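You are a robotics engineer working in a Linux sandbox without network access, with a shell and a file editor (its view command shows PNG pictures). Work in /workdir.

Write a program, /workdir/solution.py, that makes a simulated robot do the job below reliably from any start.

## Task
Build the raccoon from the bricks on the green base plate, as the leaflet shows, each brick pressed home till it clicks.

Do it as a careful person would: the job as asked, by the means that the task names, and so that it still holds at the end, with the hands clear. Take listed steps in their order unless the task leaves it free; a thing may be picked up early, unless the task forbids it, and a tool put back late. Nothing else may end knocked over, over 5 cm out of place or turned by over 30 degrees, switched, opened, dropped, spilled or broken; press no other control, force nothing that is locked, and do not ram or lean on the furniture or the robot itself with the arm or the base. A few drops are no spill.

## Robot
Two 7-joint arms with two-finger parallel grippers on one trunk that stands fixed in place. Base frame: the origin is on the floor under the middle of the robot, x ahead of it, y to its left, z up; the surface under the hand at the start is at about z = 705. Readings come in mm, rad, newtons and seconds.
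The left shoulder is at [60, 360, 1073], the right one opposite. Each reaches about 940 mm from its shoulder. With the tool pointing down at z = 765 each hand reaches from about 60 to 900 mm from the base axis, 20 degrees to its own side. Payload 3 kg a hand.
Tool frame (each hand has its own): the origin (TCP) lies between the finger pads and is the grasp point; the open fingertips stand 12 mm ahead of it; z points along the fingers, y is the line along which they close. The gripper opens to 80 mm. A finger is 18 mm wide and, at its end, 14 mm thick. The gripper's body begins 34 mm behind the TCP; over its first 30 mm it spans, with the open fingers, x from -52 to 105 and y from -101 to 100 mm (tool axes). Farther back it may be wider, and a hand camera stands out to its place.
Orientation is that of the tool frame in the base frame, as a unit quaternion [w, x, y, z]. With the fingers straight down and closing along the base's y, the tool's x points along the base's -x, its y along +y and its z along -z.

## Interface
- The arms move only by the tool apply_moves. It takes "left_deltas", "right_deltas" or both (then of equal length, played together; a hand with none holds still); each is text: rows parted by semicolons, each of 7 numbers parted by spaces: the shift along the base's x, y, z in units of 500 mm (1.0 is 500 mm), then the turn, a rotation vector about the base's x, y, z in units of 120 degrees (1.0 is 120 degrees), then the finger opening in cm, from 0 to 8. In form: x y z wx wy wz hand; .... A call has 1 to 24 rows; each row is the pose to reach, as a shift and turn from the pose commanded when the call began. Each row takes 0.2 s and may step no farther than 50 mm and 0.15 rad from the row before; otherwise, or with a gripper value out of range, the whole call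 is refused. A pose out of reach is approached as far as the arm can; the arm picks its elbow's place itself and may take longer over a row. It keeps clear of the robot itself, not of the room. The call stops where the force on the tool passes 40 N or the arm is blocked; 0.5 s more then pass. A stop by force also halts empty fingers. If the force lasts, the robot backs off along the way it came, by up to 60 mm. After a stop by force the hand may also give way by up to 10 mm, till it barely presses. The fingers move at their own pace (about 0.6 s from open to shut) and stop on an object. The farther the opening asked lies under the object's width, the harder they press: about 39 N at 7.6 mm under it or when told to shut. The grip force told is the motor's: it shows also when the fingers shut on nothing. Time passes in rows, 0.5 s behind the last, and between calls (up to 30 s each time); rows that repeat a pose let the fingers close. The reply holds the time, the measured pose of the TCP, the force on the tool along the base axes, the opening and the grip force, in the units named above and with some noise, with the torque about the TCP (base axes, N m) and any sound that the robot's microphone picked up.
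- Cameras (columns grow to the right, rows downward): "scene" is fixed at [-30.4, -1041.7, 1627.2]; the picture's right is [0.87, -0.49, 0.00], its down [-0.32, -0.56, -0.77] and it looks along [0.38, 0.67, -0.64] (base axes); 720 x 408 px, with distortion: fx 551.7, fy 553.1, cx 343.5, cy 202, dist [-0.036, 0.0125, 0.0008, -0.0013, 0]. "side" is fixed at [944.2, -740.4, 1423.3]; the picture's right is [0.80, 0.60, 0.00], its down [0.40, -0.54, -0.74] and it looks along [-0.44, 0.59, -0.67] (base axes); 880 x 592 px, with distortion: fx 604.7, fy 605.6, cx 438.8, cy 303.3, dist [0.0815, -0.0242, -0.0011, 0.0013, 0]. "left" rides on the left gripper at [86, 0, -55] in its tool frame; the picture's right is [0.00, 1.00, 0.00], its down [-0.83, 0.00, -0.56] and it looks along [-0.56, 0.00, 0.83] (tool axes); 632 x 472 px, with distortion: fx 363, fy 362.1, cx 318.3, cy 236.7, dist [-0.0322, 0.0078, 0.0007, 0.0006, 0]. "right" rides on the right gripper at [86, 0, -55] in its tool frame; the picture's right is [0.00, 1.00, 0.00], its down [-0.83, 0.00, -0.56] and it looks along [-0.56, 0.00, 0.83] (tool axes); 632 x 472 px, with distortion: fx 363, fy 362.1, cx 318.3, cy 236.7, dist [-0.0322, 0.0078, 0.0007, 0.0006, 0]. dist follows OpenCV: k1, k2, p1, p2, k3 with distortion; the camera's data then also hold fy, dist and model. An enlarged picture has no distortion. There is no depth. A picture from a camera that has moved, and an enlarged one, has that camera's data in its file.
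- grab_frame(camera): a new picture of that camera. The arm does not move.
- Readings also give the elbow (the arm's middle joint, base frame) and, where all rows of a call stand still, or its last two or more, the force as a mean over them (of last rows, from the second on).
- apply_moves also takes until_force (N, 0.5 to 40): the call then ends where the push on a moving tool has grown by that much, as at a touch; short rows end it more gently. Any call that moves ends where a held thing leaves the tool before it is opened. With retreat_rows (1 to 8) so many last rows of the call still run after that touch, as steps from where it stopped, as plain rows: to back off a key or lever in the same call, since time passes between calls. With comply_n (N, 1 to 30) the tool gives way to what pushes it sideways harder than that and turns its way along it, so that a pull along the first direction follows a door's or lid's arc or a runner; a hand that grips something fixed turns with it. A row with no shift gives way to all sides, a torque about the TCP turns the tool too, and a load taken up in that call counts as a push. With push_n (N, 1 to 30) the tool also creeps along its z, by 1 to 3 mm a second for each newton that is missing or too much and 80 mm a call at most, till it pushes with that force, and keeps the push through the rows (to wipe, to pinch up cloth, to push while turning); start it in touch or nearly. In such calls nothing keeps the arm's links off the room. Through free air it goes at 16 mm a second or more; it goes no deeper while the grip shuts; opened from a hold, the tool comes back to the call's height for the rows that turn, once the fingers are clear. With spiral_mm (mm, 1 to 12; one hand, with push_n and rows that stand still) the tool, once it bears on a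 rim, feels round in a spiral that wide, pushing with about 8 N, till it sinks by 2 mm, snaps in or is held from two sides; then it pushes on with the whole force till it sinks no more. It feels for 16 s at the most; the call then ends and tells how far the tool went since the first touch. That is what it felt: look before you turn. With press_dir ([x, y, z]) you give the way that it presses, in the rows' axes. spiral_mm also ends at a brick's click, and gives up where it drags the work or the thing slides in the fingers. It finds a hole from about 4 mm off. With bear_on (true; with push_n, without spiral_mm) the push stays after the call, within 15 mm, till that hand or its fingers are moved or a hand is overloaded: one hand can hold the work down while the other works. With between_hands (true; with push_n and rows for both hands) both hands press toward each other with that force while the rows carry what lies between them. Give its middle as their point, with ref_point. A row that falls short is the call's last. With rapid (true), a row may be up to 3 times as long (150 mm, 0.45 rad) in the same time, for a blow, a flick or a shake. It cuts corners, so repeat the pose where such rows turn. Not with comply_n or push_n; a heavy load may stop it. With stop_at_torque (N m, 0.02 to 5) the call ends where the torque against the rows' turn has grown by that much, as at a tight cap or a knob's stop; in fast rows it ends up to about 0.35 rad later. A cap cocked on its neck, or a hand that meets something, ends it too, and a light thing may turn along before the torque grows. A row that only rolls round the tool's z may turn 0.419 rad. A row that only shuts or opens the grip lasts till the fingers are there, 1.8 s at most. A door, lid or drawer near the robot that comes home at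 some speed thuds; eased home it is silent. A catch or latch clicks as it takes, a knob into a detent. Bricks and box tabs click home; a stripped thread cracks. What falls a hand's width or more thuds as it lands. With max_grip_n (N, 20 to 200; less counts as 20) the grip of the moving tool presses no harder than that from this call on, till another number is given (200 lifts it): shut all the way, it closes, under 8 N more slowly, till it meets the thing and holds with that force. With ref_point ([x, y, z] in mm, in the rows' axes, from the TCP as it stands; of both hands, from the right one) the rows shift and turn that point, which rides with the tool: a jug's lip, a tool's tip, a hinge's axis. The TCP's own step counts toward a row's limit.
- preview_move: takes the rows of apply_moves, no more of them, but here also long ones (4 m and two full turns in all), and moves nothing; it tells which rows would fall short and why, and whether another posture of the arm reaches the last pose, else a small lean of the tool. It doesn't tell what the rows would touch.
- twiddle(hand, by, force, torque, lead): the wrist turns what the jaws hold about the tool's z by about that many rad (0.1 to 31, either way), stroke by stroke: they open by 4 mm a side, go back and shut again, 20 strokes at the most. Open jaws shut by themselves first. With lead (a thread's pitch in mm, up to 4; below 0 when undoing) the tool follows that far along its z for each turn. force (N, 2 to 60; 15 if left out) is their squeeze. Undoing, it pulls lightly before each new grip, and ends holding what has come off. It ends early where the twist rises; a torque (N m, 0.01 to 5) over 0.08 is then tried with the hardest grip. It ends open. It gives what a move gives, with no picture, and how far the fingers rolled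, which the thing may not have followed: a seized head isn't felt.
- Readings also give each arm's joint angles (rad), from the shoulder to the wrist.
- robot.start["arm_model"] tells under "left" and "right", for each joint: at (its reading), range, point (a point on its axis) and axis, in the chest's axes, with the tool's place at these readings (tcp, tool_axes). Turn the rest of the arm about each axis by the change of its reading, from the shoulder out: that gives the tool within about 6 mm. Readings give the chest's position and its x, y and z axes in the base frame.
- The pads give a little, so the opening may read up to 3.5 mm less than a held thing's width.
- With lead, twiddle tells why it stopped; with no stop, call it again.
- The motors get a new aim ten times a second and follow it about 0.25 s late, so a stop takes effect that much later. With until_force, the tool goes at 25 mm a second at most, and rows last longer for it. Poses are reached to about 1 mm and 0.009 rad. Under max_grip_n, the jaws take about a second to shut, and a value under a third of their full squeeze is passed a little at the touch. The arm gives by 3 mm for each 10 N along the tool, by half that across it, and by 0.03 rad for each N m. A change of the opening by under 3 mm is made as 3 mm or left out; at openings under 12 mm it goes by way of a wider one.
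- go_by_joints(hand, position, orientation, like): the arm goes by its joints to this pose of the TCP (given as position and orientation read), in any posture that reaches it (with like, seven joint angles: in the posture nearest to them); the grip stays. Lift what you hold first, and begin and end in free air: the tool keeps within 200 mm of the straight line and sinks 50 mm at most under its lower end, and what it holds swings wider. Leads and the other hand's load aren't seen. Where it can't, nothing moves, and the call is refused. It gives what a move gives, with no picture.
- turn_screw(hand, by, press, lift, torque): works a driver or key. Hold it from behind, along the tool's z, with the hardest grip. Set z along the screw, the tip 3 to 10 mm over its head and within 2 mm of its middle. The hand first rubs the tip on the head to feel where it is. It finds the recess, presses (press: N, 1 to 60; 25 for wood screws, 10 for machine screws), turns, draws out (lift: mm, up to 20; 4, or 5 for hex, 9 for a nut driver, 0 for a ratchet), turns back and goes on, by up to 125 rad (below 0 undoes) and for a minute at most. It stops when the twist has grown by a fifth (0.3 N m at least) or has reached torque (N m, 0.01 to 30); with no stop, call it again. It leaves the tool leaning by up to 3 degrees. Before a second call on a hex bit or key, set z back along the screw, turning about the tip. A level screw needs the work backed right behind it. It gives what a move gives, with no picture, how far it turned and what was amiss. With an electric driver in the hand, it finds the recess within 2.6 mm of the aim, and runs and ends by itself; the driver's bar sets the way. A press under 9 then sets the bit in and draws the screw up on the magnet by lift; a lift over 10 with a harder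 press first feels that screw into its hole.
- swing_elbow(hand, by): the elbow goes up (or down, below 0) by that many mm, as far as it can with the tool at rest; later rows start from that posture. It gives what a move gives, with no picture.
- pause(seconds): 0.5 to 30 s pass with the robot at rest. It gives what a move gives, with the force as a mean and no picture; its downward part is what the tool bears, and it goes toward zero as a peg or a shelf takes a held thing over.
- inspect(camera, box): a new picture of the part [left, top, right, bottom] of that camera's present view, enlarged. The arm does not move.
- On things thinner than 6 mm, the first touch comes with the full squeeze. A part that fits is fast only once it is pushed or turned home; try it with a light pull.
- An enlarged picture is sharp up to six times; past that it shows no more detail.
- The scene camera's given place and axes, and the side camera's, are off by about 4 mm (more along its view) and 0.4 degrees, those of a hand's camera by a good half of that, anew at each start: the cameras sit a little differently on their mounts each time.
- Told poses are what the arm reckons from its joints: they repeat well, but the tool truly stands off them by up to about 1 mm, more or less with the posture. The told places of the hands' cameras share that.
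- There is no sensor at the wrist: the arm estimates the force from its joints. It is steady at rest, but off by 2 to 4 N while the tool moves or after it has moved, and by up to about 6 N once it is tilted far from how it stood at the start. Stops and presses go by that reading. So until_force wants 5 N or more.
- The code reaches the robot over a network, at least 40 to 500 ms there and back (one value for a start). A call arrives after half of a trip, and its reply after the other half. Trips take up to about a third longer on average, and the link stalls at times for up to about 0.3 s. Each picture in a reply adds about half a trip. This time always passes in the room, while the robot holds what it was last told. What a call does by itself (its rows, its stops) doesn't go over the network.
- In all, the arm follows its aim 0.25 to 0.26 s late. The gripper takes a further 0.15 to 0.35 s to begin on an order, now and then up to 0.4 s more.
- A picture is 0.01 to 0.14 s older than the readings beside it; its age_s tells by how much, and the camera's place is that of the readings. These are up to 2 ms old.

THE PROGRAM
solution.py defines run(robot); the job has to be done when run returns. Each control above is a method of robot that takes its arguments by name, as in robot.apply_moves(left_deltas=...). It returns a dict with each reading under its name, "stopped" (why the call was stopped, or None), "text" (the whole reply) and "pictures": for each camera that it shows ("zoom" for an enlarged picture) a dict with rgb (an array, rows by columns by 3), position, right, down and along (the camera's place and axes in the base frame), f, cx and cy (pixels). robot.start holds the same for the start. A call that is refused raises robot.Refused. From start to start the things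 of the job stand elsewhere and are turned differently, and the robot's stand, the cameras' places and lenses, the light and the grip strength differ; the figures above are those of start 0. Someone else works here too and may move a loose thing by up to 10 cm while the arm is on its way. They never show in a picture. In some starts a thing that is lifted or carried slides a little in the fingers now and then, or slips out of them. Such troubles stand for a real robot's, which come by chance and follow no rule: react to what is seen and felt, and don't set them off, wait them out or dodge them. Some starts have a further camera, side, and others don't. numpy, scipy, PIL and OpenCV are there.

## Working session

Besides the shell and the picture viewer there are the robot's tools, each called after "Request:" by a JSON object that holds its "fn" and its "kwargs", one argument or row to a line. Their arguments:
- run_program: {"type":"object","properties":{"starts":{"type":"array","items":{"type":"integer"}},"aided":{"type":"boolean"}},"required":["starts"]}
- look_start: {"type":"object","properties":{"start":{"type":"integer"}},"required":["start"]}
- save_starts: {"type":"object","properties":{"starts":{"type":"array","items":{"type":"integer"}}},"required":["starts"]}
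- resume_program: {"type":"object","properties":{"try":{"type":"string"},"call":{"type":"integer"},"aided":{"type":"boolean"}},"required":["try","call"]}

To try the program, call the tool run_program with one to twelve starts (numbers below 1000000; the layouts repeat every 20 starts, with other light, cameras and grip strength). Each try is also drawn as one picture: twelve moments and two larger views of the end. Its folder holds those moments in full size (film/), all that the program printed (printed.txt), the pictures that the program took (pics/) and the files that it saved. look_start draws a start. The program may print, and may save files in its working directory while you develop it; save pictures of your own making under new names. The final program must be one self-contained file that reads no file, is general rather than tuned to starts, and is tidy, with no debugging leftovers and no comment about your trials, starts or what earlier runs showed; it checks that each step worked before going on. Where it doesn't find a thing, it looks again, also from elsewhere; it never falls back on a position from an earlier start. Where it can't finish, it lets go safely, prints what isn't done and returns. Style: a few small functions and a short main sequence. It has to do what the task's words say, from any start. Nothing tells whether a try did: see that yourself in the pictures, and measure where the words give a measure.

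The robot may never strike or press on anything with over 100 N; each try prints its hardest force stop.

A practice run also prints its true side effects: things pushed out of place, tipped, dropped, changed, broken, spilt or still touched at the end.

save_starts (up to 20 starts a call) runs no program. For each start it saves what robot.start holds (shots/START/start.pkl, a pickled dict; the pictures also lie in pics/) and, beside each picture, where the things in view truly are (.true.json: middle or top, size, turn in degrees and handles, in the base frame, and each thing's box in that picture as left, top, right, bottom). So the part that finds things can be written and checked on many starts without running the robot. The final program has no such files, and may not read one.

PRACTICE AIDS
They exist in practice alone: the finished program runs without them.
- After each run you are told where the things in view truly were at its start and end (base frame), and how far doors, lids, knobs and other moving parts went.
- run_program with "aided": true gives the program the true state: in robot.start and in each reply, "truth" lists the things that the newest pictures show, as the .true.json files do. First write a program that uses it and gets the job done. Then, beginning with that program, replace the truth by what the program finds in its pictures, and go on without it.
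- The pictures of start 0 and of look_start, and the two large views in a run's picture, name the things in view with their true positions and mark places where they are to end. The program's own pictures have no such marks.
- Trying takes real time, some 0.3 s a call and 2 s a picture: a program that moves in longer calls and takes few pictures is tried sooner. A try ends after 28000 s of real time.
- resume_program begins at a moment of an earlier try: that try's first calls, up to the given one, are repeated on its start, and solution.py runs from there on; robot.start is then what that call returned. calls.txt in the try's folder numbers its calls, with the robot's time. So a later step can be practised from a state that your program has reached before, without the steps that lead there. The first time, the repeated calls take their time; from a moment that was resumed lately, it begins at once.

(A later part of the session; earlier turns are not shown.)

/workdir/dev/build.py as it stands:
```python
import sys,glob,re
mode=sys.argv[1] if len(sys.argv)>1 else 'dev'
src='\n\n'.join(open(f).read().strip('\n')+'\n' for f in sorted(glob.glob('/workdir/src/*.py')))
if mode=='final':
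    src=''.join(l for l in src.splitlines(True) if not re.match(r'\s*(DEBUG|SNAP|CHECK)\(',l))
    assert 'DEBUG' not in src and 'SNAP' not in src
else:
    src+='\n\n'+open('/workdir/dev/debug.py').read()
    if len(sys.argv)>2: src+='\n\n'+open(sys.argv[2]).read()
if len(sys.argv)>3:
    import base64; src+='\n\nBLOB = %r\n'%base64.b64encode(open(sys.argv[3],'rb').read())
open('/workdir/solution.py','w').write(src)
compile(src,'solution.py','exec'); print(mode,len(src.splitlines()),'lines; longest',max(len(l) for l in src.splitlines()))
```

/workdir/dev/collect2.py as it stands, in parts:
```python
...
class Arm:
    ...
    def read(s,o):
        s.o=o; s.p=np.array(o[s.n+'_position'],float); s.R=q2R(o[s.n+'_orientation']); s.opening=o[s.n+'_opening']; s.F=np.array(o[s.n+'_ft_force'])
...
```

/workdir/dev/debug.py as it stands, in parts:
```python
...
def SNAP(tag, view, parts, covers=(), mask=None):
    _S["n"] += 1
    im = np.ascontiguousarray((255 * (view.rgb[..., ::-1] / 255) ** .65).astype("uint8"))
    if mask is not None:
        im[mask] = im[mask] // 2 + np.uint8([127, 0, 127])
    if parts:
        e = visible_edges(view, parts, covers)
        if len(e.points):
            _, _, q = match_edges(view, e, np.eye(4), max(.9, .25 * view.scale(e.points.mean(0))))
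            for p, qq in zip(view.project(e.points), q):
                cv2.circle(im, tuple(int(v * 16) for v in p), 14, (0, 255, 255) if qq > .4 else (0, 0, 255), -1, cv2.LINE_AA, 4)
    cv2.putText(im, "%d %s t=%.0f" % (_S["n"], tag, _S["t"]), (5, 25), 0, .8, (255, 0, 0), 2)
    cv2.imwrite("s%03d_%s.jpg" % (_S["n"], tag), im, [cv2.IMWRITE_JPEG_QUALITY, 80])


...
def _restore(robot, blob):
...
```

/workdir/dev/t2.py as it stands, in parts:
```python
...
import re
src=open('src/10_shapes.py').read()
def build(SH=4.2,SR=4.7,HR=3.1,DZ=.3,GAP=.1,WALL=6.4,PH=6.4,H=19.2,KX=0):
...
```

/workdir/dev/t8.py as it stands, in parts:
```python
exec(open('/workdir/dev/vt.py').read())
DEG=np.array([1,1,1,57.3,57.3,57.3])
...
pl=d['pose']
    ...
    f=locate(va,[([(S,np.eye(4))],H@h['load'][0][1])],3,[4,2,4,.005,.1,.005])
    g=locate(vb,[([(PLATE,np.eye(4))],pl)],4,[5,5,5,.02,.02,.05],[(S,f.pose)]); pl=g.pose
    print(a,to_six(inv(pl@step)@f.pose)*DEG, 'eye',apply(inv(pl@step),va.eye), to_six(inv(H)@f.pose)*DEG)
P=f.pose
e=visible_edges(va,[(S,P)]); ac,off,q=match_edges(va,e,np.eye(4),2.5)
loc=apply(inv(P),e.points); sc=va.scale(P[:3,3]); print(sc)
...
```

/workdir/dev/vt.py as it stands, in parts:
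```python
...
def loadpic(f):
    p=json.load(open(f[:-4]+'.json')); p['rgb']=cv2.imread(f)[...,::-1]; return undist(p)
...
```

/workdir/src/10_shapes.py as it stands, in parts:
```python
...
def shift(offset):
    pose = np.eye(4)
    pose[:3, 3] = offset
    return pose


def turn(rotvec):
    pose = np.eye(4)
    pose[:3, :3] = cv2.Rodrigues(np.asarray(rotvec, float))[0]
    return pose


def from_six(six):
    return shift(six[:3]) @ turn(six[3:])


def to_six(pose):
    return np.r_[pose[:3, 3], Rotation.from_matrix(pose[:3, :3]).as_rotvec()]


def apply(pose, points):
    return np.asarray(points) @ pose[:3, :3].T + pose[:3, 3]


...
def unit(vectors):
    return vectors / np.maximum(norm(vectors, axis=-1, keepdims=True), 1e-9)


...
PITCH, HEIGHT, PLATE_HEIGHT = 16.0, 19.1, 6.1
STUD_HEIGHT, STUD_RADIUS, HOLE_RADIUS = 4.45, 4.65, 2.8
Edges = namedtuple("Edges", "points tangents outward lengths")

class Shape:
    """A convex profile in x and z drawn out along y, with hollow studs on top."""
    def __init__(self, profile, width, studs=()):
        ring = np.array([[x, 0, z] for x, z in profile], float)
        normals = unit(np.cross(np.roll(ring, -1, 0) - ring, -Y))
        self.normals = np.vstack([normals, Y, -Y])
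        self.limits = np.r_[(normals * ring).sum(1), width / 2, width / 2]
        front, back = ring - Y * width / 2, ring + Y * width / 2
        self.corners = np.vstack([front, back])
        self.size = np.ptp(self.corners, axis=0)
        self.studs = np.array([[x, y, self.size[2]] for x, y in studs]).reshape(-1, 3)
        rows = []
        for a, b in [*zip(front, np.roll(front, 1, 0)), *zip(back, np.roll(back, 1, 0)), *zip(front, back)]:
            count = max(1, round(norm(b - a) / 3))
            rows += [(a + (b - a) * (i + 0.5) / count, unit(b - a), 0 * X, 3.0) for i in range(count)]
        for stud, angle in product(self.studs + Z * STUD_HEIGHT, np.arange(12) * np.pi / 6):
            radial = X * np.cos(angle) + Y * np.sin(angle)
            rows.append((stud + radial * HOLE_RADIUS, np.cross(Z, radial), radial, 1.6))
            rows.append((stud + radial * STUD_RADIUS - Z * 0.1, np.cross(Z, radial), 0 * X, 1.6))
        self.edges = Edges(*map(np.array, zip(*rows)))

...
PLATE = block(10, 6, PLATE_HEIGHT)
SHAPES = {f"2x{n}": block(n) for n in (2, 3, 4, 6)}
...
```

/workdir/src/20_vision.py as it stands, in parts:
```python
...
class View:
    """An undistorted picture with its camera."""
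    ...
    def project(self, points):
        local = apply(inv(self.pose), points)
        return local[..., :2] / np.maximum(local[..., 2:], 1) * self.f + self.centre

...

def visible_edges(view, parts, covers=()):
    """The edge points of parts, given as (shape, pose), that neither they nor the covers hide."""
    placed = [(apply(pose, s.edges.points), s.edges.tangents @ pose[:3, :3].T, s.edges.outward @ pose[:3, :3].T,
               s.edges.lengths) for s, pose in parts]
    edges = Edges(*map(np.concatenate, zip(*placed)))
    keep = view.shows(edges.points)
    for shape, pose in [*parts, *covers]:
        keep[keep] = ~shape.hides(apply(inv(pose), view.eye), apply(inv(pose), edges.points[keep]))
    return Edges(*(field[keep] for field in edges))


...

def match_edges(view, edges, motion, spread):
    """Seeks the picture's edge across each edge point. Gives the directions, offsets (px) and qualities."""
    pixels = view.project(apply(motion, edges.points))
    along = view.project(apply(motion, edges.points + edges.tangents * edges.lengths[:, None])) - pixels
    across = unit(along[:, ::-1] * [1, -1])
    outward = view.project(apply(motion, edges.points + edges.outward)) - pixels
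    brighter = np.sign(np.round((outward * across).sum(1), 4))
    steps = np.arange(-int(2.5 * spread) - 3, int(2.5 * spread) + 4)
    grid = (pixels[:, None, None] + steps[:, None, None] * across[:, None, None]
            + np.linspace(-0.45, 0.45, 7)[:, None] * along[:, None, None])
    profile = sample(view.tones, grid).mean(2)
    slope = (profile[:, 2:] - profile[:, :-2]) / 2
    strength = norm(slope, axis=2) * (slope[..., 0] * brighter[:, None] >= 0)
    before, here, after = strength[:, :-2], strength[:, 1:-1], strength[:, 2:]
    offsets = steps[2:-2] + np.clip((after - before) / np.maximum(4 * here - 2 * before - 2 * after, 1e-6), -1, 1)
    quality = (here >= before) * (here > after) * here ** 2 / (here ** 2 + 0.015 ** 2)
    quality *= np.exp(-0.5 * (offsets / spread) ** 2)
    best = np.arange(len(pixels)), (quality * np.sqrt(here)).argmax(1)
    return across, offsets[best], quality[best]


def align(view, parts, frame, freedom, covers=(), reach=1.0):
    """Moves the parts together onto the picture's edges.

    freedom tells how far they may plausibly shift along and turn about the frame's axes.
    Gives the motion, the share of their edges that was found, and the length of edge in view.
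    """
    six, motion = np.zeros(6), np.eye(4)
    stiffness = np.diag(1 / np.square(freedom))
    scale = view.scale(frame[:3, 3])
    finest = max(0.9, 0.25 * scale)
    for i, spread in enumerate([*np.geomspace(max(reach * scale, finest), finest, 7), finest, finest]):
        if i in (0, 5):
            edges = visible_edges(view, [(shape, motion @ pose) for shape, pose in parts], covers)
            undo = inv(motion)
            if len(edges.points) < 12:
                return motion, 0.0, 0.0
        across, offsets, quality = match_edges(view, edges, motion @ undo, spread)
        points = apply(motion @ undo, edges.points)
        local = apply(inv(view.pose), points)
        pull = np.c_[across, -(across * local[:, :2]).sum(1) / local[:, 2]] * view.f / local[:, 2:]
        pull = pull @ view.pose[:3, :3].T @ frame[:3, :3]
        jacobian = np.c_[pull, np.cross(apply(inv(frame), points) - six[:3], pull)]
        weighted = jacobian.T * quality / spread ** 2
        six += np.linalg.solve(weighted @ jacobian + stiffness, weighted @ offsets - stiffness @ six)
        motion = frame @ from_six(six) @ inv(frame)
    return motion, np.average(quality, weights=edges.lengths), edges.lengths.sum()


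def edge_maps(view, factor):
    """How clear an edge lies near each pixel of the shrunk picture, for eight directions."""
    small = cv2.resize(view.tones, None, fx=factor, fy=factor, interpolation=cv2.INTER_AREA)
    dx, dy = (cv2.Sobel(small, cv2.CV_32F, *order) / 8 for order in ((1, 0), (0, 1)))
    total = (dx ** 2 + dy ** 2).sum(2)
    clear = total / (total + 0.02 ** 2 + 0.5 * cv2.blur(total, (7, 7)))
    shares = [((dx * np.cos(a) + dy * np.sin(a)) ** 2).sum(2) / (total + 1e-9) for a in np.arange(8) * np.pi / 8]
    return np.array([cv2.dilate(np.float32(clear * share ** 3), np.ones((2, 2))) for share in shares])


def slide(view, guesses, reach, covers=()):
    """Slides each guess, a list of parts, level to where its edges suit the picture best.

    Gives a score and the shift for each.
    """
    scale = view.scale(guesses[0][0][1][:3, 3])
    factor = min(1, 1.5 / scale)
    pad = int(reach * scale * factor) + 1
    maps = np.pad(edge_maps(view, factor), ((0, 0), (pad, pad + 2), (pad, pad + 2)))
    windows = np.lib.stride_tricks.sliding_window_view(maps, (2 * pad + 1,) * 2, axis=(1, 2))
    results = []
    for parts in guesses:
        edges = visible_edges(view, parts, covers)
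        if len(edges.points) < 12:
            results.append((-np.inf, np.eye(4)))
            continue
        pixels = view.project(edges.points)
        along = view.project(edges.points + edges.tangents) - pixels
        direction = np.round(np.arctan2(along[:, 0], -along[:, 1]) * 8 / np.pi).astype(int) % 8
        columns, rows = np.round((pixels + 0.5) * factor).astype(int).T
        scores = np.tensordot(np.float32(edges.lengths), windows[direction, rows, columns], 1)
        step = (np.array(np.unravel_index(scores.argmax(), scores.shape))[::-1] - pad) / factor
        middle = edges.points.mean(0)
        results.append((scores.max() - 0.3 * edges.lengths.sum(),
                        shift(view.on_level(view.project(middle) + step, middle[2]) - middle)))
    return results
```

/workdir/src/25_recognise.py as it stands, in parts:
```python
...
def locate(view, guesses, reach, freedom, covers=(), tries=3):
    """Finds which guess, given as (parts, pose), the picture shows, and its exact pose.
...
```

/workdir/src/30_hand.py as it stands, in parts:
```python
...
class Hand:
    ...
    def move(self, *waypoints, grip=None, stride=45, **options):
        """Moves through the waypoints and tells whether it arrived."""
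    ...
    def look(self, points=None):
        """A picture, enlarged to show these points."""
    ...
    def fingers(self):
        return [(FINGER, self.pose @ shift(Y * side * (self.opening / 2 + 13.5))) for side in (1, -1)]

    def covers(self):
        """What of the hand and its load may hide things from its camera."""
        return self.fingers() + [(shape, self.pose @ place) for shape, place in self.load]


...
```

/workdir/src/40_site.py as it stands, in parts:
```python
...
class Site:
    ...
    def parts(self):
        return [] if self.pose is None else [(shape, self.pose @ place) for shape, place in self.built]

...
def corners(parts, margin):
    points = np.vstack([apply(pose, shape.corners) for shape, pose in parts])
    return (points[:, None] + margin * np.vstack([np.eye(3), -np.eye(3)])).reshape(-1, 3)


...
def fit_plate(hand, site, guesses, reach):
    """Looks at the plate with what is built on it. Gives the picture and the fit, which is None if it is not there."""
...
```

View /workdir/dev/a.jpg

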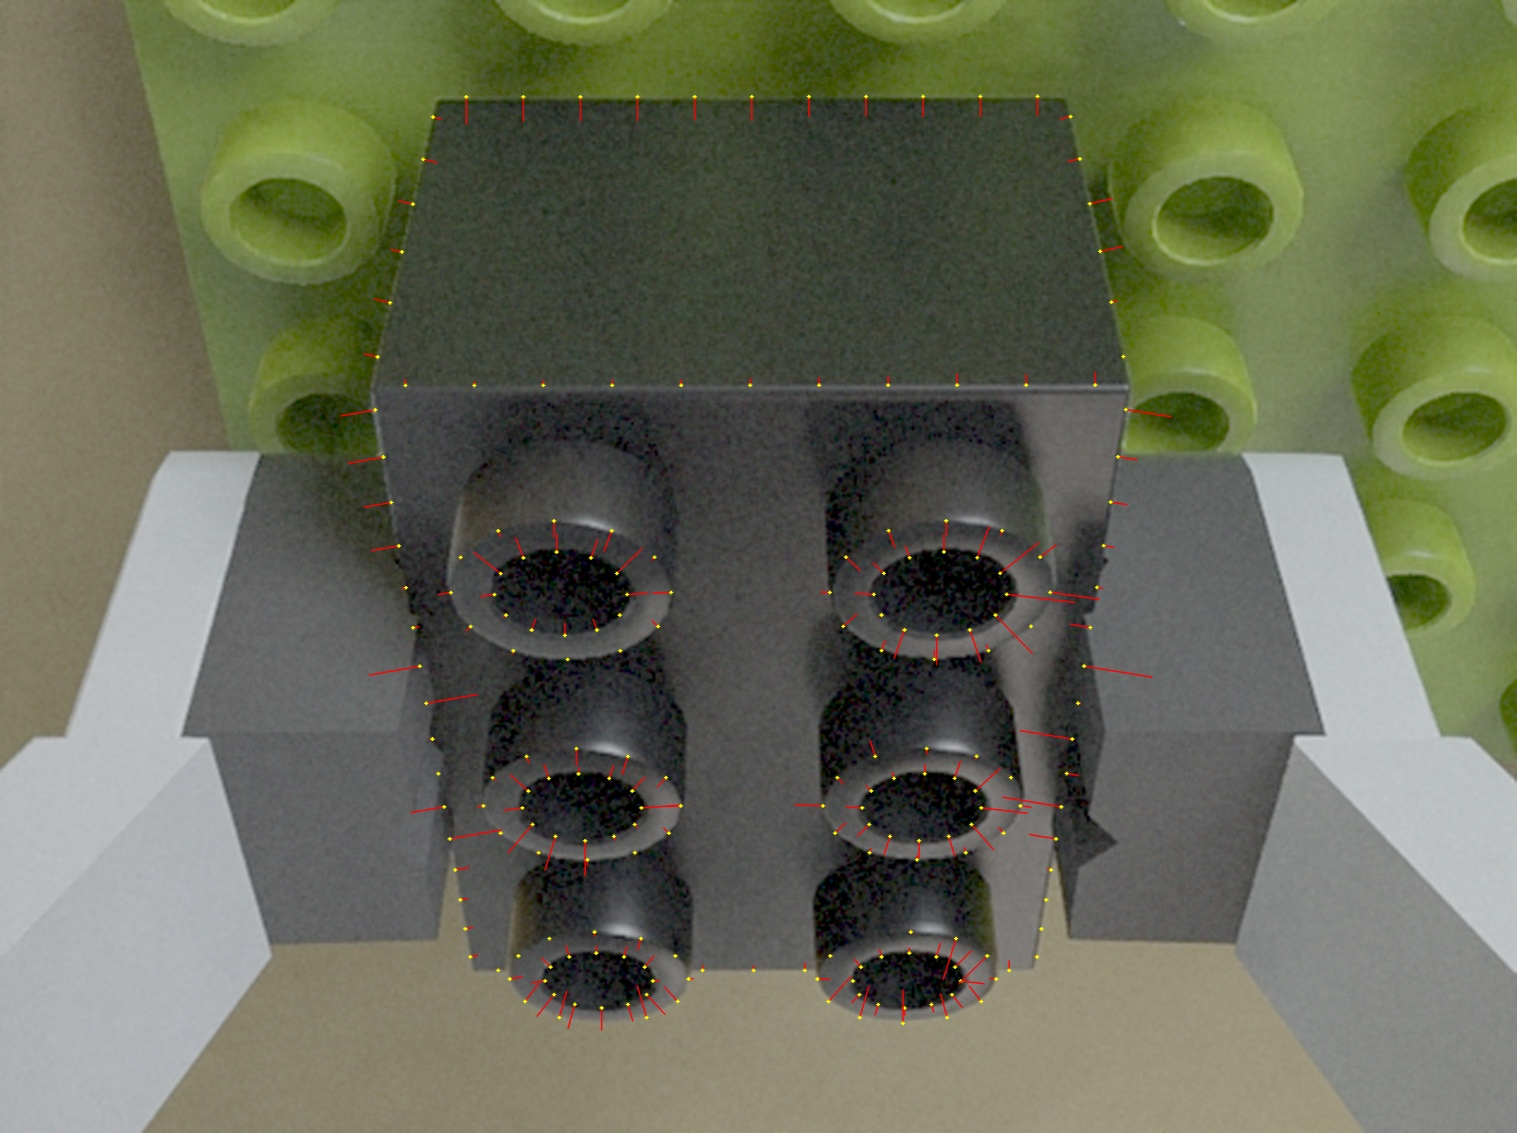

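```bash
cd /workdir; python3 - <<'E'
s=open('src/10_shapes.py').read()
s=s.replace('''Edges = namedtuple("Edges", "points tangents outward lengths")''','''BODY, HOLE, RIM = range(3)
Edges = namedtuple("Edges", "points tangents outward lengths groups")''')
s=s.replace('''            rows += [(a + (b - a) * (i + 0.5) / count, unit(b - a), 0 * X, 3.0) for i in range(count)]
''','''            outward = self.normals[abs(self.normals @ (a + b) / 2 - self.limits) < 1e-6].sum(0)
            rows += [(a + (b - a) * (i + 0.5) / count - outward * BEVEL, unit(b - a), outward, 3.0, BODY)
                     for i in range(count)]
''')
s=s.replace("np.cross(Z, radial), radial, 1.6))","np.cross(Z, radial), radial, 1.6, HOLE))")
s=s.replace("np.cross(Z, radial), 0 * X, 1.6))","np.cross(Z, radial), radial, 1.6, RIM))")
s=s.replace("STUD_HEIGHT, STUD_RADIUS, HOLE_RADIUS = 4.45, 4.65, 2.8","STUD_HEIGHT, STUD_RADIUS, HOLE_RADIUS, BEVEL = 4.45, 4.65, 2.8, 0.0")
open('src/10_shapes.py','w').write(s)
s=open('src/20_vision.py').read()
s=s.replace("               s.edges.lengths) for s, pose in parts]","               s.edges.lengths, s.edges.groups) for s, pose in parts]")
s=s.replace("brighter = np.sign(np.round((outward * across).sum(1), 4))","brighter = np.sign((outward * across).sum(1)) * (edges.groups == HOLE)")
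a=s.index('    six, motion = np.zeros(6)'); b=s.index('def edge_maps')
s=s[:a]+'''    values, motion = np.zeros(9), np.eye(4)
    stiffness = np.diag(1 / np.square([*freedom, 0.15, 0.15, 0.15]))
    scale = view.scale(frame[:3, 3])
    finest = max(0.9, 0.25 * scale)
    for i, spread in enumerate([*np.geomspace(max(reach * scale, finest), finest, 7), finest, finest, finest]):
        if i in (0, 5):
            seen = visible_edges(view, [(shape, motion @ pose) for shape, pose in parts], covers)
            undo = inv(motion)
            if len(seen.points) < 12:
                return motion, 0.0, 0.0
        edges = moved(seen._replace(points=seen.points + seen.outward * values[6 + seen.groups, None]), motion @ undo)
        across, offsets, quality = match_edges(view, edges, spread)
        local = apply(inv(view.pose), edges.points)
        pull = np.c_[across, -(across * local[:, :2]).sum(1) / local[:, 2]] * view.f / local[:, 2:] @ view.pose[:3, :3].T
        swell = np.eye(3)[edges.groups] * (pull * edges.outward).sum(1, keepdims=True)
        pull = pull @ frame[:3, :3]
        jacobian = np.c_[pull, np.cross(apply(inv(frame), edges.points) - values[:3], pull), swell]
        weighted = jacobian.T * quality / spread ** 2
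        values += np.linalg.solve(weighted @ jacobian + stiffness, weighted @ offsets - stiffness @ values)
        motion = frame @ from_six(values[:6]) @ inv(frame)
    CHECK("align", values)
    return motion, np.average(quality, weights=edges.lengths), edges.lengths.sum()


'''+s[b:]
s=s.replace('''    freedom tells how far they may plausibly shift along and turn about the frame's axes.
''','''    freedom tells how far they may plausibly shift along and turn about the frame's axes. Blur and light make
    bodies, holes and rims look a little larger or smaller; that is fitted too, so that it does not pass for depth.
''')
s=s.replace('''    placed = [(apply(pose, s.edges.points), s.edges.tangents @ pose[:3, :3].T, s.edges.outward @ pose[:3, :3].T,
               s.edges.lengths, s.edges.groups) for s, pose in parts]
    edges = Edges(*map(np.concatenate, zip(*placed)))
''','''    edges = Edges(*map(np.concatenate, zip(*[moved(shape.edges, pose) for shape, pose in parts])))
''')
s=s.replace('''def visible_edges(''','''def moved(edges, pose):
    return edges._replace(points=apply(pose, edges.points), tangents=edges.tangents @ pose[:3, :3].T,
                          outward=edges.outward @ pose[:3, :3].T)


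def visible_edges(''')
s=s.replace("def match_edges(view, edges, motion, spread):","def match_edges(view, edges, spread):")
s=s.replace("view.project(apply(motion, edges.points))","view.project(edges.points)")
s=s.replace("view.project(apply(motion, edges.points + edges.tangents * edges.lengths[:, None]))","view.project(edges.points + edges.tangents * edges.lengths[:, None])")
s=s.replace("view.project(apply(motion, edges.points + edges.outward))","view.project(edges.points + edges.outward)")
open('src/20_vision.py','w').write(s)
for f in ('dev/vt.py','dev/debug.py','dev/t8.py'):
    s=open(f).read().replace("e,np.eye(4),","e,").replace("e, np.eye(4), ","e, "); open(f,'w').write(s)
s=open('dev/vt.py').read()
s+='''
LAST={}
def DEBUG(*a): pass
def SNAP(*a): pass
def CHECK(w,*a): LAST[w]=a
DEG=np.array([1,1,1,57.3,57.3,57.3])
'''
open('dev/vt.py','w').write(s)
s=open('dev/t8.py').read()
s=s.replace("    g=locate","    sw=LAST['align'][0][6:]\n    g=locate").replace("'eye',apply(inv(pl@step),va.eye),","sw,LAST['align'][0][6:],'q %.2f %.2f'%(f.quality,g.quality),")
open('dev/t8.py','w').write(s)
E
python3 dev/t8.py
```

```text
74 [ 0.29  0.62  4.19 -0.05  0.17  0.24] [-0.07  0.12 -0.06] [-0.11 -0.02 -0.  ] q 0.88 0.75 [  -0.72   -0.06  -19.66   -0.     -0.07 -179.79]
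78 [ 1.05 -0.16  4.19 -0.    0.19 -0.39] [-0.08  0.14 -0.06] [-0.12 -0.02  0.  ] q 0.88 0.74 [  -0.69   -0.06  -19.66    0.14   -0.08 -179.84]
83 [-0.61 -0.08  3.29 -0.22 -0.14  0.05] [-0.07  0.11 -0.05] [-0.11 -0.02 -0.  ] q 0.87 0.74 [  -0.7    -0.05  -19.66    0.16   -0.03 -179.82]
87 [-0.59 -0.05  3.28 -0.23 -0.2   0.05] [-0.07  0.12 -0.06] [-0.12 -0.02 -0.  ] q 0.87 0.74 [  -0.72   -0.07  -19.65    0.13   -0.05 -179.85]
92 [-0.59 -0.06  3.38 -0.19 -0.13  0.06] [-0.06  0.13 -0.07] [-0.13 -0.02 -0.  ] q 0.87 0.74 [  -0.73   -0.07  -19.64    0.14   -0.07 -179.84]
96 [-0.63 -0.09  3.32 -0.27 -0.15  0.1 ] [-0.07  0.12 -0.06] [-0.12 -0.02 -0.  ] q 0.86 0.74 [  -0.68   -0.04  -19.66    0.18    0.01 -179.81]
101 [-0.59 -0.07  3.28 -0.25 -0.21  0.04] [-0.06  0.11 -0.06] [-0.12 -0.02 -0.  ] q 0.87 0.74 [  -0.73   -0.05  -19.64    0.12   -0.02 -179.86]
105 [-0.61 -0.04  3.23  0.09  0.12  0.04] [-0.07  0.12 -0.07] [-0.12 -0.02 -0.  ] q 0.87 0.75 [  -0.71   -0.07  -19.64    0.15   -0.04 -179.87]
110 [-0.63 -0.03  3.17  0.18  0.15  0.02] [-0.06  0.13 -0.06] [-0.11 -0.01 -0.  ] q 0.87 0.75 [  -0.68   -0.07  -19.66    0.18   -0.09 -179.88]
114 [-0.63 -0.08  3.23 -0.2  -0.17  0.03] [-0.07  0.14 -0.06] [-0.11 -0.01 -0.01] q 0.88 0.75 [  -0.72   -0.05  -19.63    0.15    0.02 -179.86]
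7.229862604749969
```

```bash
cd /workdir; cat > dev/e2.py <<'E'
exec_rel = None
def rel(hand, site, step):
    shape, place = hand.load[0]
    view = hand.look(corners([(shape, hand.pose @ place)], 9))
    fit = locate(view, [([(shape, np.eye(4))], hand.pose @ place)], 3, [4, 2, 4, 0.005, 0.1, 0.005], hand.fingers())
    view = hand.look(corners([(shape, hand.pose @ place)], 50))
    f2 = locate(view, [(site.built, site.pose)], 6, [5, 5, 5, 0.02, 0.02, 0.05], hand.covers())
    moved = to_six(inv(site.pose) @ f2.pose) * DEG
    site.pose = f2.pose
    hand.load = [(shape, inv(hand.pose) @ fit.pose)]
    return to_six(inv(site.pose @ step.pose) @ fit.pose) * DEG, moved[[0, 1, 5]], to_six(inv(place) @ hand.load[0][1])[[0, 2, 4]] * [1, 1, 57.3]

def run(robot):
    hands, site = _restore(robot, BLOB)
    hand, step = hands[1], site.todo[0]
    hand.aim = hand.pose
    print("rel %s plate moved %s inhand %s" % rel(hand, site, step))
    for i in range(8):
        goal = shift(-Z * 1.2) @ hand.aim
        hand.move(goal, goal, goal)
        print(hand.force, hand.pose[:3, 3], "rel %s plate moved %s inhand %s" % rel(hand, site, step), hand.clicked)
    hand.move(shift(Z * hand.force[2] / 2.8) @ hand.aim)
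    print(hand.force, hand.pose[:3, 3], "rel %s plate moved %s inhand %s" % rel(hand, site, step), hand.clicked)
E
python3 dev/build.py dev dev/e2.py runs/010_start0/state_59.pkl; tail -3 runs/010_start0/calls.txt
```

```text
dev 857 lines; longest 6226
97 117.0 s apply_moves
98 117.2 s inspect
99 117.4 s inspect
```

Request:
{"fn": "resume_program", "kwargs": {
  "try": "010_start0",
  "call": 99
}}

```text
start 0: the program ran to its end; ended at 134 s after 29 calls; force stops 0; side effects: brick raccoon is still touched; picture: runs/011_start0/film.png
truly, at the start (base frame, mm): light green base plate middle [500.0, -199.0, 710.0], turned -160.0 degrees; black two-by-three brick middle [535.0, 159.0, 723.0], turned 101.0 degrees; black two-by-three brick middle [597.0, -432.0, 723.0], turned -176.0 degrees; black two-by-two brick middle [596.0, -369.0, 723.0], turned 94.0 degrees; grey two-by-six brick middle [526.0, -401.0, 723.0], turned 92.0 degrees; white two-by-two brick middle [617.0, 107.0, 723.0], turned 95.0 degrees; white two-by-two brick middle [586.0, 278.0, 723.0], turned 96.0 degrees; grey two-by-two sloped brick middle [606.0, -514.0, 723.0], turned -161.0 degrees; grey two-by-two sloped brick middle [445.0, -568.0, 723.0], turned 147.0 degrees; black two-by-two sloped brick middle [468.0, 120.0, 723.0], turned 101.0 degrees; white two-by-four brick middle [518.0, 250.0, 723.0], turned -79.0 degrees; black two-by-six brick middle [452.0, 229.0, 723.0], turned -81.0 degrees; grey two-by-four brick middle [598.0, 193.0, 723.0], turned 100.0 degrees; black two-by-two sloped brick middle [553.0, -538.0, 723.0], turned -105.0 degrees; black two-by-two sloped brick middle [434.0, -357.0, 723.0], turned -19.0 degrees; wooden play tray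 middle [539.0, 172.0, 712.0], turned -81.0 degrees
truly, at the end (base frame, mm): light green base plate middle [504.0, -202.0, 710.0], turned -160.0 degrees; black two-by-three brick middle [535.0, 159.0, 723.0], turned 101.0 degrees; black two-by-three brick middle [547.0, -178.0, 723.0], turned -70.0 degrees; black two-by-two brick middle [596.0, -369.0, 723.0], turned 94.0 degrees; grey two-by-six brick middle [526.0, -401.0, 723.0], turned 92.0 degrees; white two-by-two brick middle [617.0, 107.0, 723.0], turned 95.0 degrees; white two-by-two brick middle [586.0, 278.0, 723.0], turned 96.0 degrees; grey two-by-two sloped brick middle [606.0, -514.0, 723.0], turned -161.0 degrees; grey two-by-two sloped brick middle [445.0, -568.0, 723.0], turned 147.0 degrees; black two-by-two sloped brick middle [468.0, 120.0, 723.0], turned 101.0 degrees; white two-by-four brick middle [518.0, 250.0, 723.0], turned -79.0 degrees; black two-by-six brick middle [452.0, 229.0, 723.0], turned -81.0 degrees; grey two-by-four brick middle [598.0, 193.0, 723.0], turned 100.0 degrees; black two-by-two sloped brick middle [553.0, -538.0, 723.0], turned -105.0 degrees; black two-by-two sloped brick middle [434.0, -357.0, 723.0], turned -19.0 degrees; left birch drawer middle [531.0, -156.0, 591.0], slid to 0.0 (shut 0.0, open 304.0)
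truly, parts that move: left birch drawer slides from 0 (shut) to 304 (open) mm: 0 at the start, 0 to 0 on the way, 0 at the end
rel [-0.77 -0.13  3.46  0.11 -0.01  0.05] plate moved [-2.78  4.11 -0.75] inhand [ 0.5   0.03 -0.12]
[ 0.3 -0.7  6. ] [ 547.3 -177.3  735. ] rel [-0.59 -0.06  3.2  -0.19 -0.21  0.05] plate moved [-0.07 -0.32 -0.01] inhand [-0.1  -0.03  0.01] False
[-0.6 -1.2  8.5] [ 547.3 -177.3  734.9] rel [-0.57 -0.06  3.16 -0.21 -0.21  0.08] plate moved [0.04 0.02 0.  ] inhand [ 0.03  0.11 -0.02] False
[-2.  -1.7 13.3] [ 547.4 -177.3  734.6] rel [-0.5  -0.03  2.92 -0.19 -0.27  0.06] plate moved [-0.01 -0.08 -0.01] inhand [-0.06 -0.01  0.06] False
[124.7]   move #71 right goal [ 547.34 -177.3   732.2 ] miss [ 0.06 -0.09  2.3  -0.04  0.06 -0.  ] F [-2.8 -2.3 16.2] op 30.7 {} ["right joints allow a turn about the tool's z of: [4.363, -2.793]"]
[-2.8 -2.3 16.2] [ 547.4 -177.2  734.5] rel [-0.61 -0.04  2.74 -0.16 -0.23  0.03] plate moved [-0.09  0.07  0.01] inhand [ 0.04 -0.1   0.02] False
[-3.3 -2.2 17.5] [ 547.4 -177.5  734.1] rel [-0.51 -0.02  2.27 -0.16 -0.29  0.06] plate moved [ 0.05 -0.16  0.  ] inhand [-0.34  0.17 -0.08] False
[-1.5 -0.4 16.5] [ 547.5 -177.3  733.5] rel [-0.47 -0.04  1.74 -0.06 -0.24  0.06] plate moved [0.09 0.31 0.01] inhand [0.46 0.06 0.18] False
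[130.0]   move #80 right goal [ 547.44 -177.31  731.65] miss [-0.14 -0.12  0.15 -0.   -0.2  -0.09] F [-0.5 -0.5 15. ] op 30.7 {} ["right joints allow a turn about the tool's z of: [4.363, -2.793]", 'heard: click']
[-0.5 -0.5 15. ] [ 547.6 -177.4  731.8] rel [-0.52 -0.04 -0.05 -0.2   0.03  0.04] plate moved [-0.12 -0.13 -0.  ] inhand [-0.22 -0.1   0.03] True
[-2.7 -1.9 20. ] [ 547.7 -177.4  731.7] rel [-0.57  0.   -0.02 -0.24  0.19  0.1 ] plate moved [-0.4   0.11  0.01] inhand [0.01 0.09 0.17] False
[133.2]   move #86 right goal [ 547.58 -177.37  738.13] miss [-0.19  0.4  -6.43 -0.    0.01  0.02] F [ 1.  -0.8  1. ] op 30.7 {} ["right joints allow a turn about the tool's z of: [4.363, -2.793]"]
[ 1.  -0.8  1. ] [ 547.3 -177.7  731.7] rel [-0.68 -0.12 -0.03 -0.21  0.15  0.12] plate moved [ 0.78  0.29 -0.05] inhand [0.05 0.02 0.02] False
```

```bash
cd /workdir; cat > dev/e3.py <<'E'
def run(robot):
    hands, site = _restore(robot, BLOB)
    hand, step = hands[1], site.todo[0]
    hand.aim = hand.pose
    site.pose = shift([3, -4, 0]) @ site.pose
    hand.move(grip=42); hand.load = []
    base = hand.aim
    site.built.append((SHAPES[step.kind], step.pose))
    for up, yaw in ((1, 0), (25, 0), (50, 0), (50, -1.57), (25, -1.57), (50, 1.57), (25, 1.57)):
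        hand.move(base @ shift(Z * up) @ turn(Z * yaw))
        view, fit = fit_plate(hand, site, [site.pose], 6)
        site.pose = fit.pose
        plate, brick = site.parts()
        m, q, _ = align(view, [plate], plate[1], [3, 3, 3, 0.05, 0.05, 0.05], [brick] + hand.covers(), 1)
        P = m @ plate[1]
        out = []
        for v in (view, hand.look(corners([brick], 9))):
            m, q2, _ = align(v, [brick], brick[1], [3, 3, 3, 0.005, 0.005, 0.05], hand.covers(), 1)
            out += [q2, to_six(inv(P @ step.pose) @ m @ brick[1]) * DEG]
        print(up, yaw, "q %.2f | %.2f %s | %.2f %s" % (q, *out))
E
python3 dev/build.py dev dev/e3.py runs/010_start0/state_59.pkl; tail -2 runs/011_start0/calls.txt
```

```text
dev 854 lines; longest 6226
127 133.3 s inspect
128 133.6 s inspect
```

Request:
{"fn": "resume_program", "kwargs": {
  "try": "011_start0",
  "call": 128
}}

```text
start 0: the program ran to its end; ended at 153 s after 23 calls; force stops 0; side effects: none; picture: runs/012_start0/film.png
truly, at the start (base frame, mm): light green base plate middle [500.0, -199.0, 710.0], turned -160.0 degrees; black two-by-three brick middle [535.0, 159.0, 723.0], turned 101.0 degrees; black two-by-three brick middle [597.0, -432.0, 723.0], turned -176.0 degrees; black two-by-two brick middle [596.0, -369.0, 723.0], turned 94.0 degrees; grey two-by-six brick middle [526.0, -401.0, 723.0], turned 92.0 degrees; white two-by-two brick middle [617.0, 107.0, 723.0], turned 95.0 degrees; white two-by-two brick middle [586.0, 278.0, 723.0], turned 96.0 degrees; grey two-by-two sloped brick middle [606.0, -514.0, 723.0], turned -161.0 degrees; grey two-by-two sloped brick middle [445.0, -568.0, 723.0], turned 147.0 degrees; black two-by-two sloped brick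 middle [468.0, 120.0, 723.0], turned 101.0 degrees; white two-by-four brick middle [518.0, 250.0, 723.0], turned -79.0 degrees; black two-by-six brick middle [452.0, 229.0, 723.0], turned -81.0 degrees; grey two-by-four brick middle [598.0, 193.0, 723.0], turned 100.0 degrees; black two-by-two sloped brick middle [553.0, -538.0, 723.0], turned -105.0 degrees; black two-by-two sloped brick middle [434.0, -357.0, 723.0], turned -19.0 degrees; wooden play tray middle [539.0, 172.0, 712.0], turned -81.0 degrees
truly, at the end (base frame, mm): light green base plate middle [504.0, -202.0, 710.0], turned -160.0 degrees; black two-by-three brick middle [535.0, 159.0, 723.0], turned 101.0 degrees; black two-by-three brick middle [547.0, -178.0, 723.0], turned -70.0 degrees; black two-by-two brick middle [596.0, -369.0, 723.0], turned 94.0 degrees; grey two-by-six brick middle [526.0, -401.0, 723.0], turned 92.0 degrees; white two-by-two brick middle [617.0, 107.0, 723.0], turned 95.0 degrees; white two-by-two brick middle [586.0, 278.0, 723.0], turned 96.0 degrees; grey two-by-two sloped brick middle [606.0, -514.0, 723.0], turned -161.0 degrees; grey two-by-two sloped brick middle [445.0, -568.0, 723.0], turned 147.0 degrees; black two-by-two sloped brick middle [468.0, 120.0, 723.0], turned 101.0 degrees; white two-by-four brick middle [518.0, 250.0, 723.0], turned -79.0 degrees; black two-by-six brick middle [452.0, 229.0, 723.0], turned -81.0 degrees; grey two-by-four brick middle [598.0, 193.0, 723.0], turned 100.0 degrees; black two-by-two sloped brick middle [553.0, -538.0, 723.0], turned -105.0 degrees; black two-by-two sloped brick middle [434.0, -357.0, 723.0], turned -19.0 degrees; left birch drawer middle [531.0, -156.0, 591.0], slid to 0.0 (shut 0.0, open 304.0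)
truly, parts that move: left birch drawer slides from 0 (shut) to 304 (open) mm: 0 at the start, 0 to 0 on the way, 0 at the end
[135.8] plate q 0.85 stray 0.000 filled 0.98 [ 504.42 -201.36  705.82    0.01    0.     -2.8 ]
1 0 q 0.89 | 0.83 [-0.19  0.04  0.15 -0.16  0.15  0.12] | 0.89 [-0.49  0.03 -0.03 -0.14  0.19  0.13]
[137.3] plate q 0.85 stray 0.000 filled 0.99 [ 504.52 -201.42  705.76    0.     -0.     -2.8 ]
25 0 q 0.88 | 0.77 [-0.44  0.07 -0.08 -0.05  0.29 -0.03] | 0.90 [-0.71 -0.11 -0.19 -0.09  0.28  0.04]
[138.8] plate q 0.85 stray 0.000 filled 0.98 [ 504.6  -201.59  705.74    0.     -0.     -2.8 ]
50 0 q 0.87 | 0.81 [-0.62  0.1  -0.48  0.01  0.37  0.04] | 0.91 [-0.62  0.02 -0.33 -0.06  0.34  0.03]
[142.7] plate q 0.85 stray 0.000 filled 0.99 [ 504.14 -201.62  705.73    0.      0.     -2.8 ]
50 -1.57 q 0.88 | 0.82 [-0.1   0.38 -0.13  0.43 -0.02  0.12] | 0.90 [-0.18  0.7  -0.1   0.33 -0.11  0.12]
[144.2] plate q 0.84 stray 0.000 filled 0.99 [ 504.23 -201.53  705.84    0.      0.     -2.8 ]
25 -1.57 q 0.88 | 0.82 [-0.07  0.55 -0.23  0.31 -0.09  0.02] | 0.91 [-0.24  0.79 -0.12  0.25 -0.1   0.11]
[150.8] plate q 0.84 stray 0.000 filled 0.98 [ 504.23 -201.35  705.76    0.01   -0.     -2.8 ]
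50 1.57 q 0.86 | 0.81 [-0.01 -0.48 -0.41 -0.23  0.07 -0.13] | 0.88 [ 0.01 -0.53 -0.39 -0.39  0.09 -0.04]
[152.4] plate q 0.82 stray 0.000 filled 0.97 [ 504.54 -201.47  705.83    0.01   -0.     -2.8 ]
25 1.57 q 0.84 | 0.83 [-0.05 -0.67 -0.48 -0.22  0.11 -0.1 ] | 0.88 [-0.05 -0.54 -0.26 -0.34  0.07 -0.06]
```

```bash
cd /workdir; ls runs/012_start0/pics | grep png | tr '\n' ' '; cat > dev/t9.py <<'E'
exec(open('/workdir/dev/vt.py').read())
d=pickle.load(open('runs/010_start0/state_59.pkl','rb')); h=d['hands'][1]; M=h['mount_error']
S=SHAPES['2x3']; step=shift([-48,-8,6.1])@turn(Z*np.pi/2)
F=sorted(glob.glob('runs/012_start0/pics/*zoom.png'))[-14:]
pl=shift([504.4,-201.5,705.8])@turn(Z*-2.8)
FINGER = Shape([(-10.5, -12.5), (10.5, -12.5), (10.5, 50), (-10.5, 50)], 27)
obs=[]; poses=[]
for k in range(7):
    P=None
    for f in F[2*k:2*k+2]:
        v=View(loadpic(f),M); H=v.told@inv(h['camera']); cov=[(FINGER,H@shift(Y*s*34.5)) for s in (1,-1)]
        if P is None: P=locate(v,[([(PLATE,np.eye(4)),(S,step)],pl)],4,[5,5,5,.02,.02,.05],cov).pose; poses.append(P)
        for isb,(sh,place,other) in enumerate(((PLATE,np.eye(4),(S,P@step)),(S,step,(PLATE,P)))):
            m,q,_=align(v,[(sh,P@place)],P@place,[1,1,1,.005,.005,.01],cov+[other],.5)
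            Q=m@P@place
            e=visible_edges(v,[(sh,Q)],cov+[other]); ac,off,q=match_edges(v,e,max(.9,.3*v.scale(Q[:3,3])))
            ok=q>.5
            obs.append(dict(k=k,v=v,isb=isb,e=moved(Edges(*(x[ok] for x in e)),inv(Q)),px=(v.project(e.points)+ac*off[:,None])[ok],ac=ac[ok],sc=v.scale(Q[:3,3])))
names='b_foot b_top b_side b_holez b_rimz b_hole b_rim p_foot p_side p_holez p_rimz p_hole p_rim zoomscale'.split()
def res(x,split=False):
    p=dict(zip(names,x)); out=[]
    for o in obs:
        e=o['e']; pts=e.points.copy(); g=e.groups; c='b_' if o['isb'] else 'p_'
        b=g==BODY
        pts[b,:2]+=e.outward[b,:2]*p[c+'side']
        pts[b&(e.outward[:,2]<-.5),2]+=p[c+'foot']
        if o['isb']: pts[b&(e.outward[:,2]>.5),2]+=p['b_top']
        for G,n in ((HOLE,'hole'),(RIM,'rim')):
            pts[g==G]+=e.outward[g==G]*p[c+n]+Z*p[c+n+'z']
        P=poses[o['k']]@from_six(x[len(names)+6*o['k']:][:6])@(step if o['isb'] else np.eye(4))
        out.append(((o['v'].project(apply(P,pts))-o['px'])*o['ac']).sum(1)/o['sc'])
    return out if split else np.concatenate(out+[x[:len(names)]*.02])
r=least_squares(res,np.zeros(len(names)+42),loss='soft_l1',f_scale=.08,x_scale=[1]*len(names)+[1,1,1,.01,.01,.01]*7)
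sd=np.sqrt(np.diag(inv(r.jac.T@r.jac)))*.1
for n,a,b in zip(names,r.x,sd): print(n,'%.3f +- %.3f'%(a,b))
print([round(float(np.median(abs(a))),3) for a in res(r.x,True)])
v=obs[-9]['v']; im=(255*(v.rgb[...,::-1]/255)**.45).astype('uint8'); cv2.imwrite('dev/a.jpg',cv2.resize(im,None,fx=2,fy=2,interpolation=cv2.INTER_CUBIC))
E
python3 dev/t9.py
```

```text
149_zoom.png 152_zoom.png 153_zoom.png 155_zoom.png 156_zoom.png 159_zoom.png 160_zoom.png 162_zoom.png 163_zoom.png 165_zoom.png 166_zoom.png 170_zoom.png 171_zoom.png 173_zoom.png 174_zoom.png b_foot 0.701 +- 0.033
b_top 0.093 +- 0.018
b_side -0.144 +- 0.006
b_holez -0.005 +- 0.015
b_rimz 0.076 +- 0.015
b_hole 0.016 +- 0.005
b_rim -0.056 +- 0.005
p_foot 0.285 +- 0.031
p_side -0.098 +- 0.006
p_holez -0.123 +- 0.013
p_rimz -0.099 +- 0.013
p_hole -0.018 +- 0.002
p_rim 0.003 +- 0.002
zoomscale -0.000 +- 5.000
[0.046, 0.08, 0.056, 0.079, 0.054, 0.107, 0.091, 0.098, 0.053, 0.083, 0.074, 0.059, 0.068, 0.151, 0.11, 0.15, 0.072, 0.153, 0.101, 0.157, 0.068, 0.096, 0.06, 0.055, 0.083, 0.105, 0.075, 0.054]
```

View /workdir/dev/a.jpg

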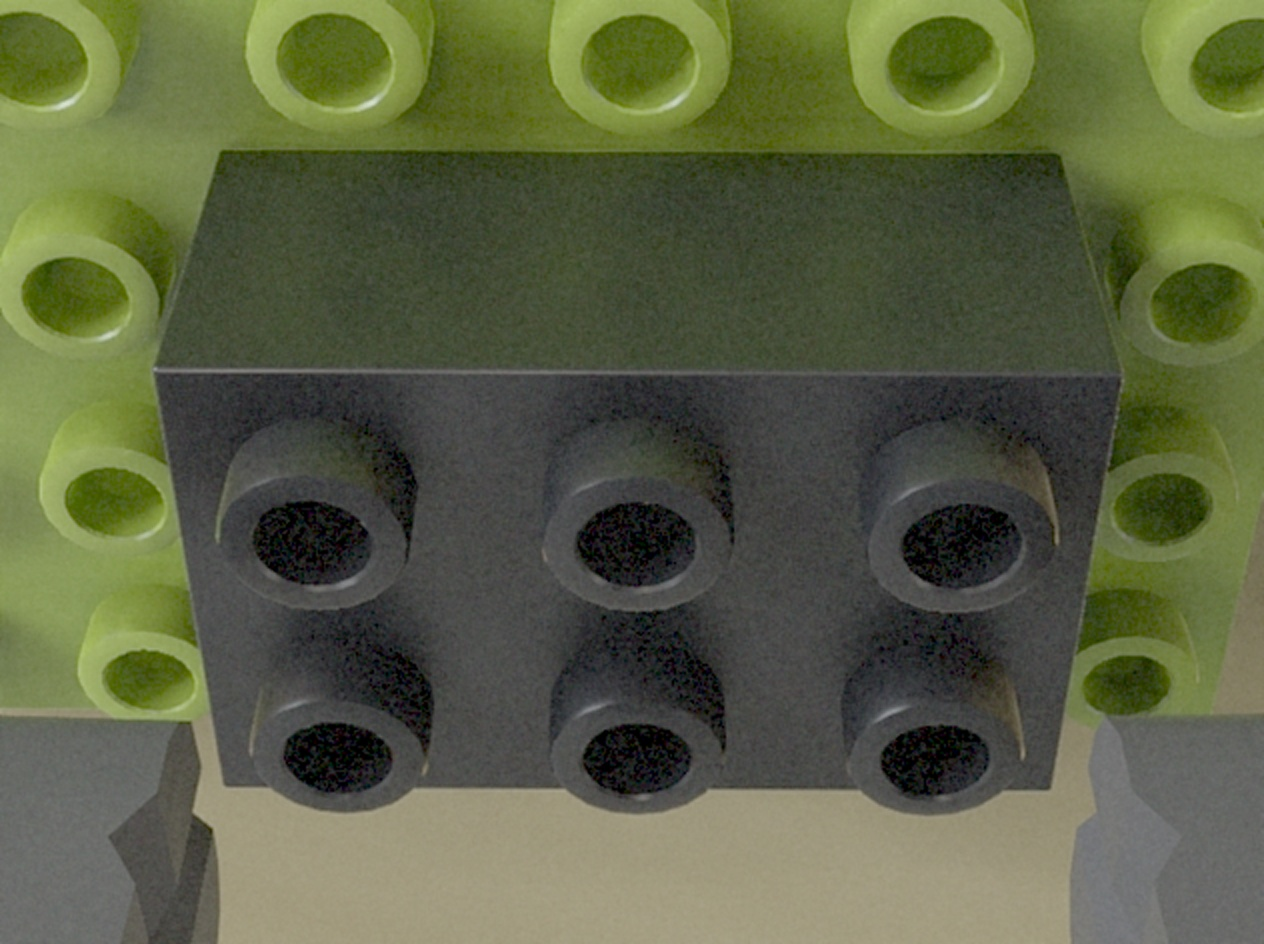

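```bash
cd /workdir; sed -i 's/if P is None: P=locate(\(.*\)).pose; poses.append(P)/P=locate(v,[([(PLATE,np.eye(4)),(S,step)],pl if P is None else P)],4,[5,5,5,.02,.02,.05],cov).pose; poses.append(P)/; s/obs.append(dict(k=k,/obs.append(dict(k=len(poses)-1,/; s/len(names)+42/len(names)+84/; s/,.01\]\*7/,.01]*14/' dev/t9.py
cat >> dev/t9.py <<'E'
for k in range(7):
    a,b=[poses[i]@from_six(r.x[len(names)+6*i:][:6])@step for i in (2*k,2*k+1)]
    v=obs[4*k]['v']; v2=obs[4*k+2]['v']; print((b-a)[:3,3]@v.pose[:3,:3], to_six(inv(v.pose)@v2.pose)*DEG, v.f,v2.f)
E
python3 dev/t9.py
```

```text
b_foot 0.603 +- 0.041
b_top 0.023 +- 0.017
b_side -0.124 +- 0.006
b_holez -0.079 +- 0.015
b_rimz -0.002 +- 0.015
b_hole 0.024 +- 0.004
b_rim -0.056 +- 0.005
p_foot 0.298 +- 0.031
p_side -0.096 +- 0.006
p_holez -0.156 +- 0.013
p_rimz -0.132 +- 0.013
p_hole -0.018 +- 0.002
p_rim -0.001 +- 0.002
zoomscale 0.000 +- 5.000
[0.045, 0.097, 0.052, 0.067, 0.046, 0.105, 0.051, 0.065, 0.054, 0.095, 0.052, 0.051, 0.054, 0.121, 0.051, 0.053, 0.057, 0.128, 0.052, 0.051, 0.067, 0.095, 0.053, 0.045, 0.08, 0.087, 0.051, 0.048]
[ 0.03  0.01 -0.03] [ 0.   -0.06  0.08 -0.    0.01  0.  ] 439.1 760.7
[ 0.12  0.12 -0.05] [ 0.06 -0.    0.24 -0.01  0.02  0.01] 474.4 902.5
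[ 0.02  0.11 -0.03] [-0.25  0.1   0.07 -0.    0.02 -0.02] 501.3 1042.7
[ 0.16  0.27 -0.15] [ 0.1   0.08 -0.06  0.02  0.02 -0.05] 413.4 1235.6
[ 0.2   0.25 -0.08] [ 0.26 -0.04 -0.15 -0.02 -0.   -0.01] 360.2 1036.3
[0.03 0.02 0.16] [ 0.21 -0.08  0.07 -0.   -0.07  0.06] 570.2 1249.6
[-0.03  0.06  0.06] [ 0.06  0.22 -0.09  0.02  0.01  0.  ] 533.3 1023.5
```

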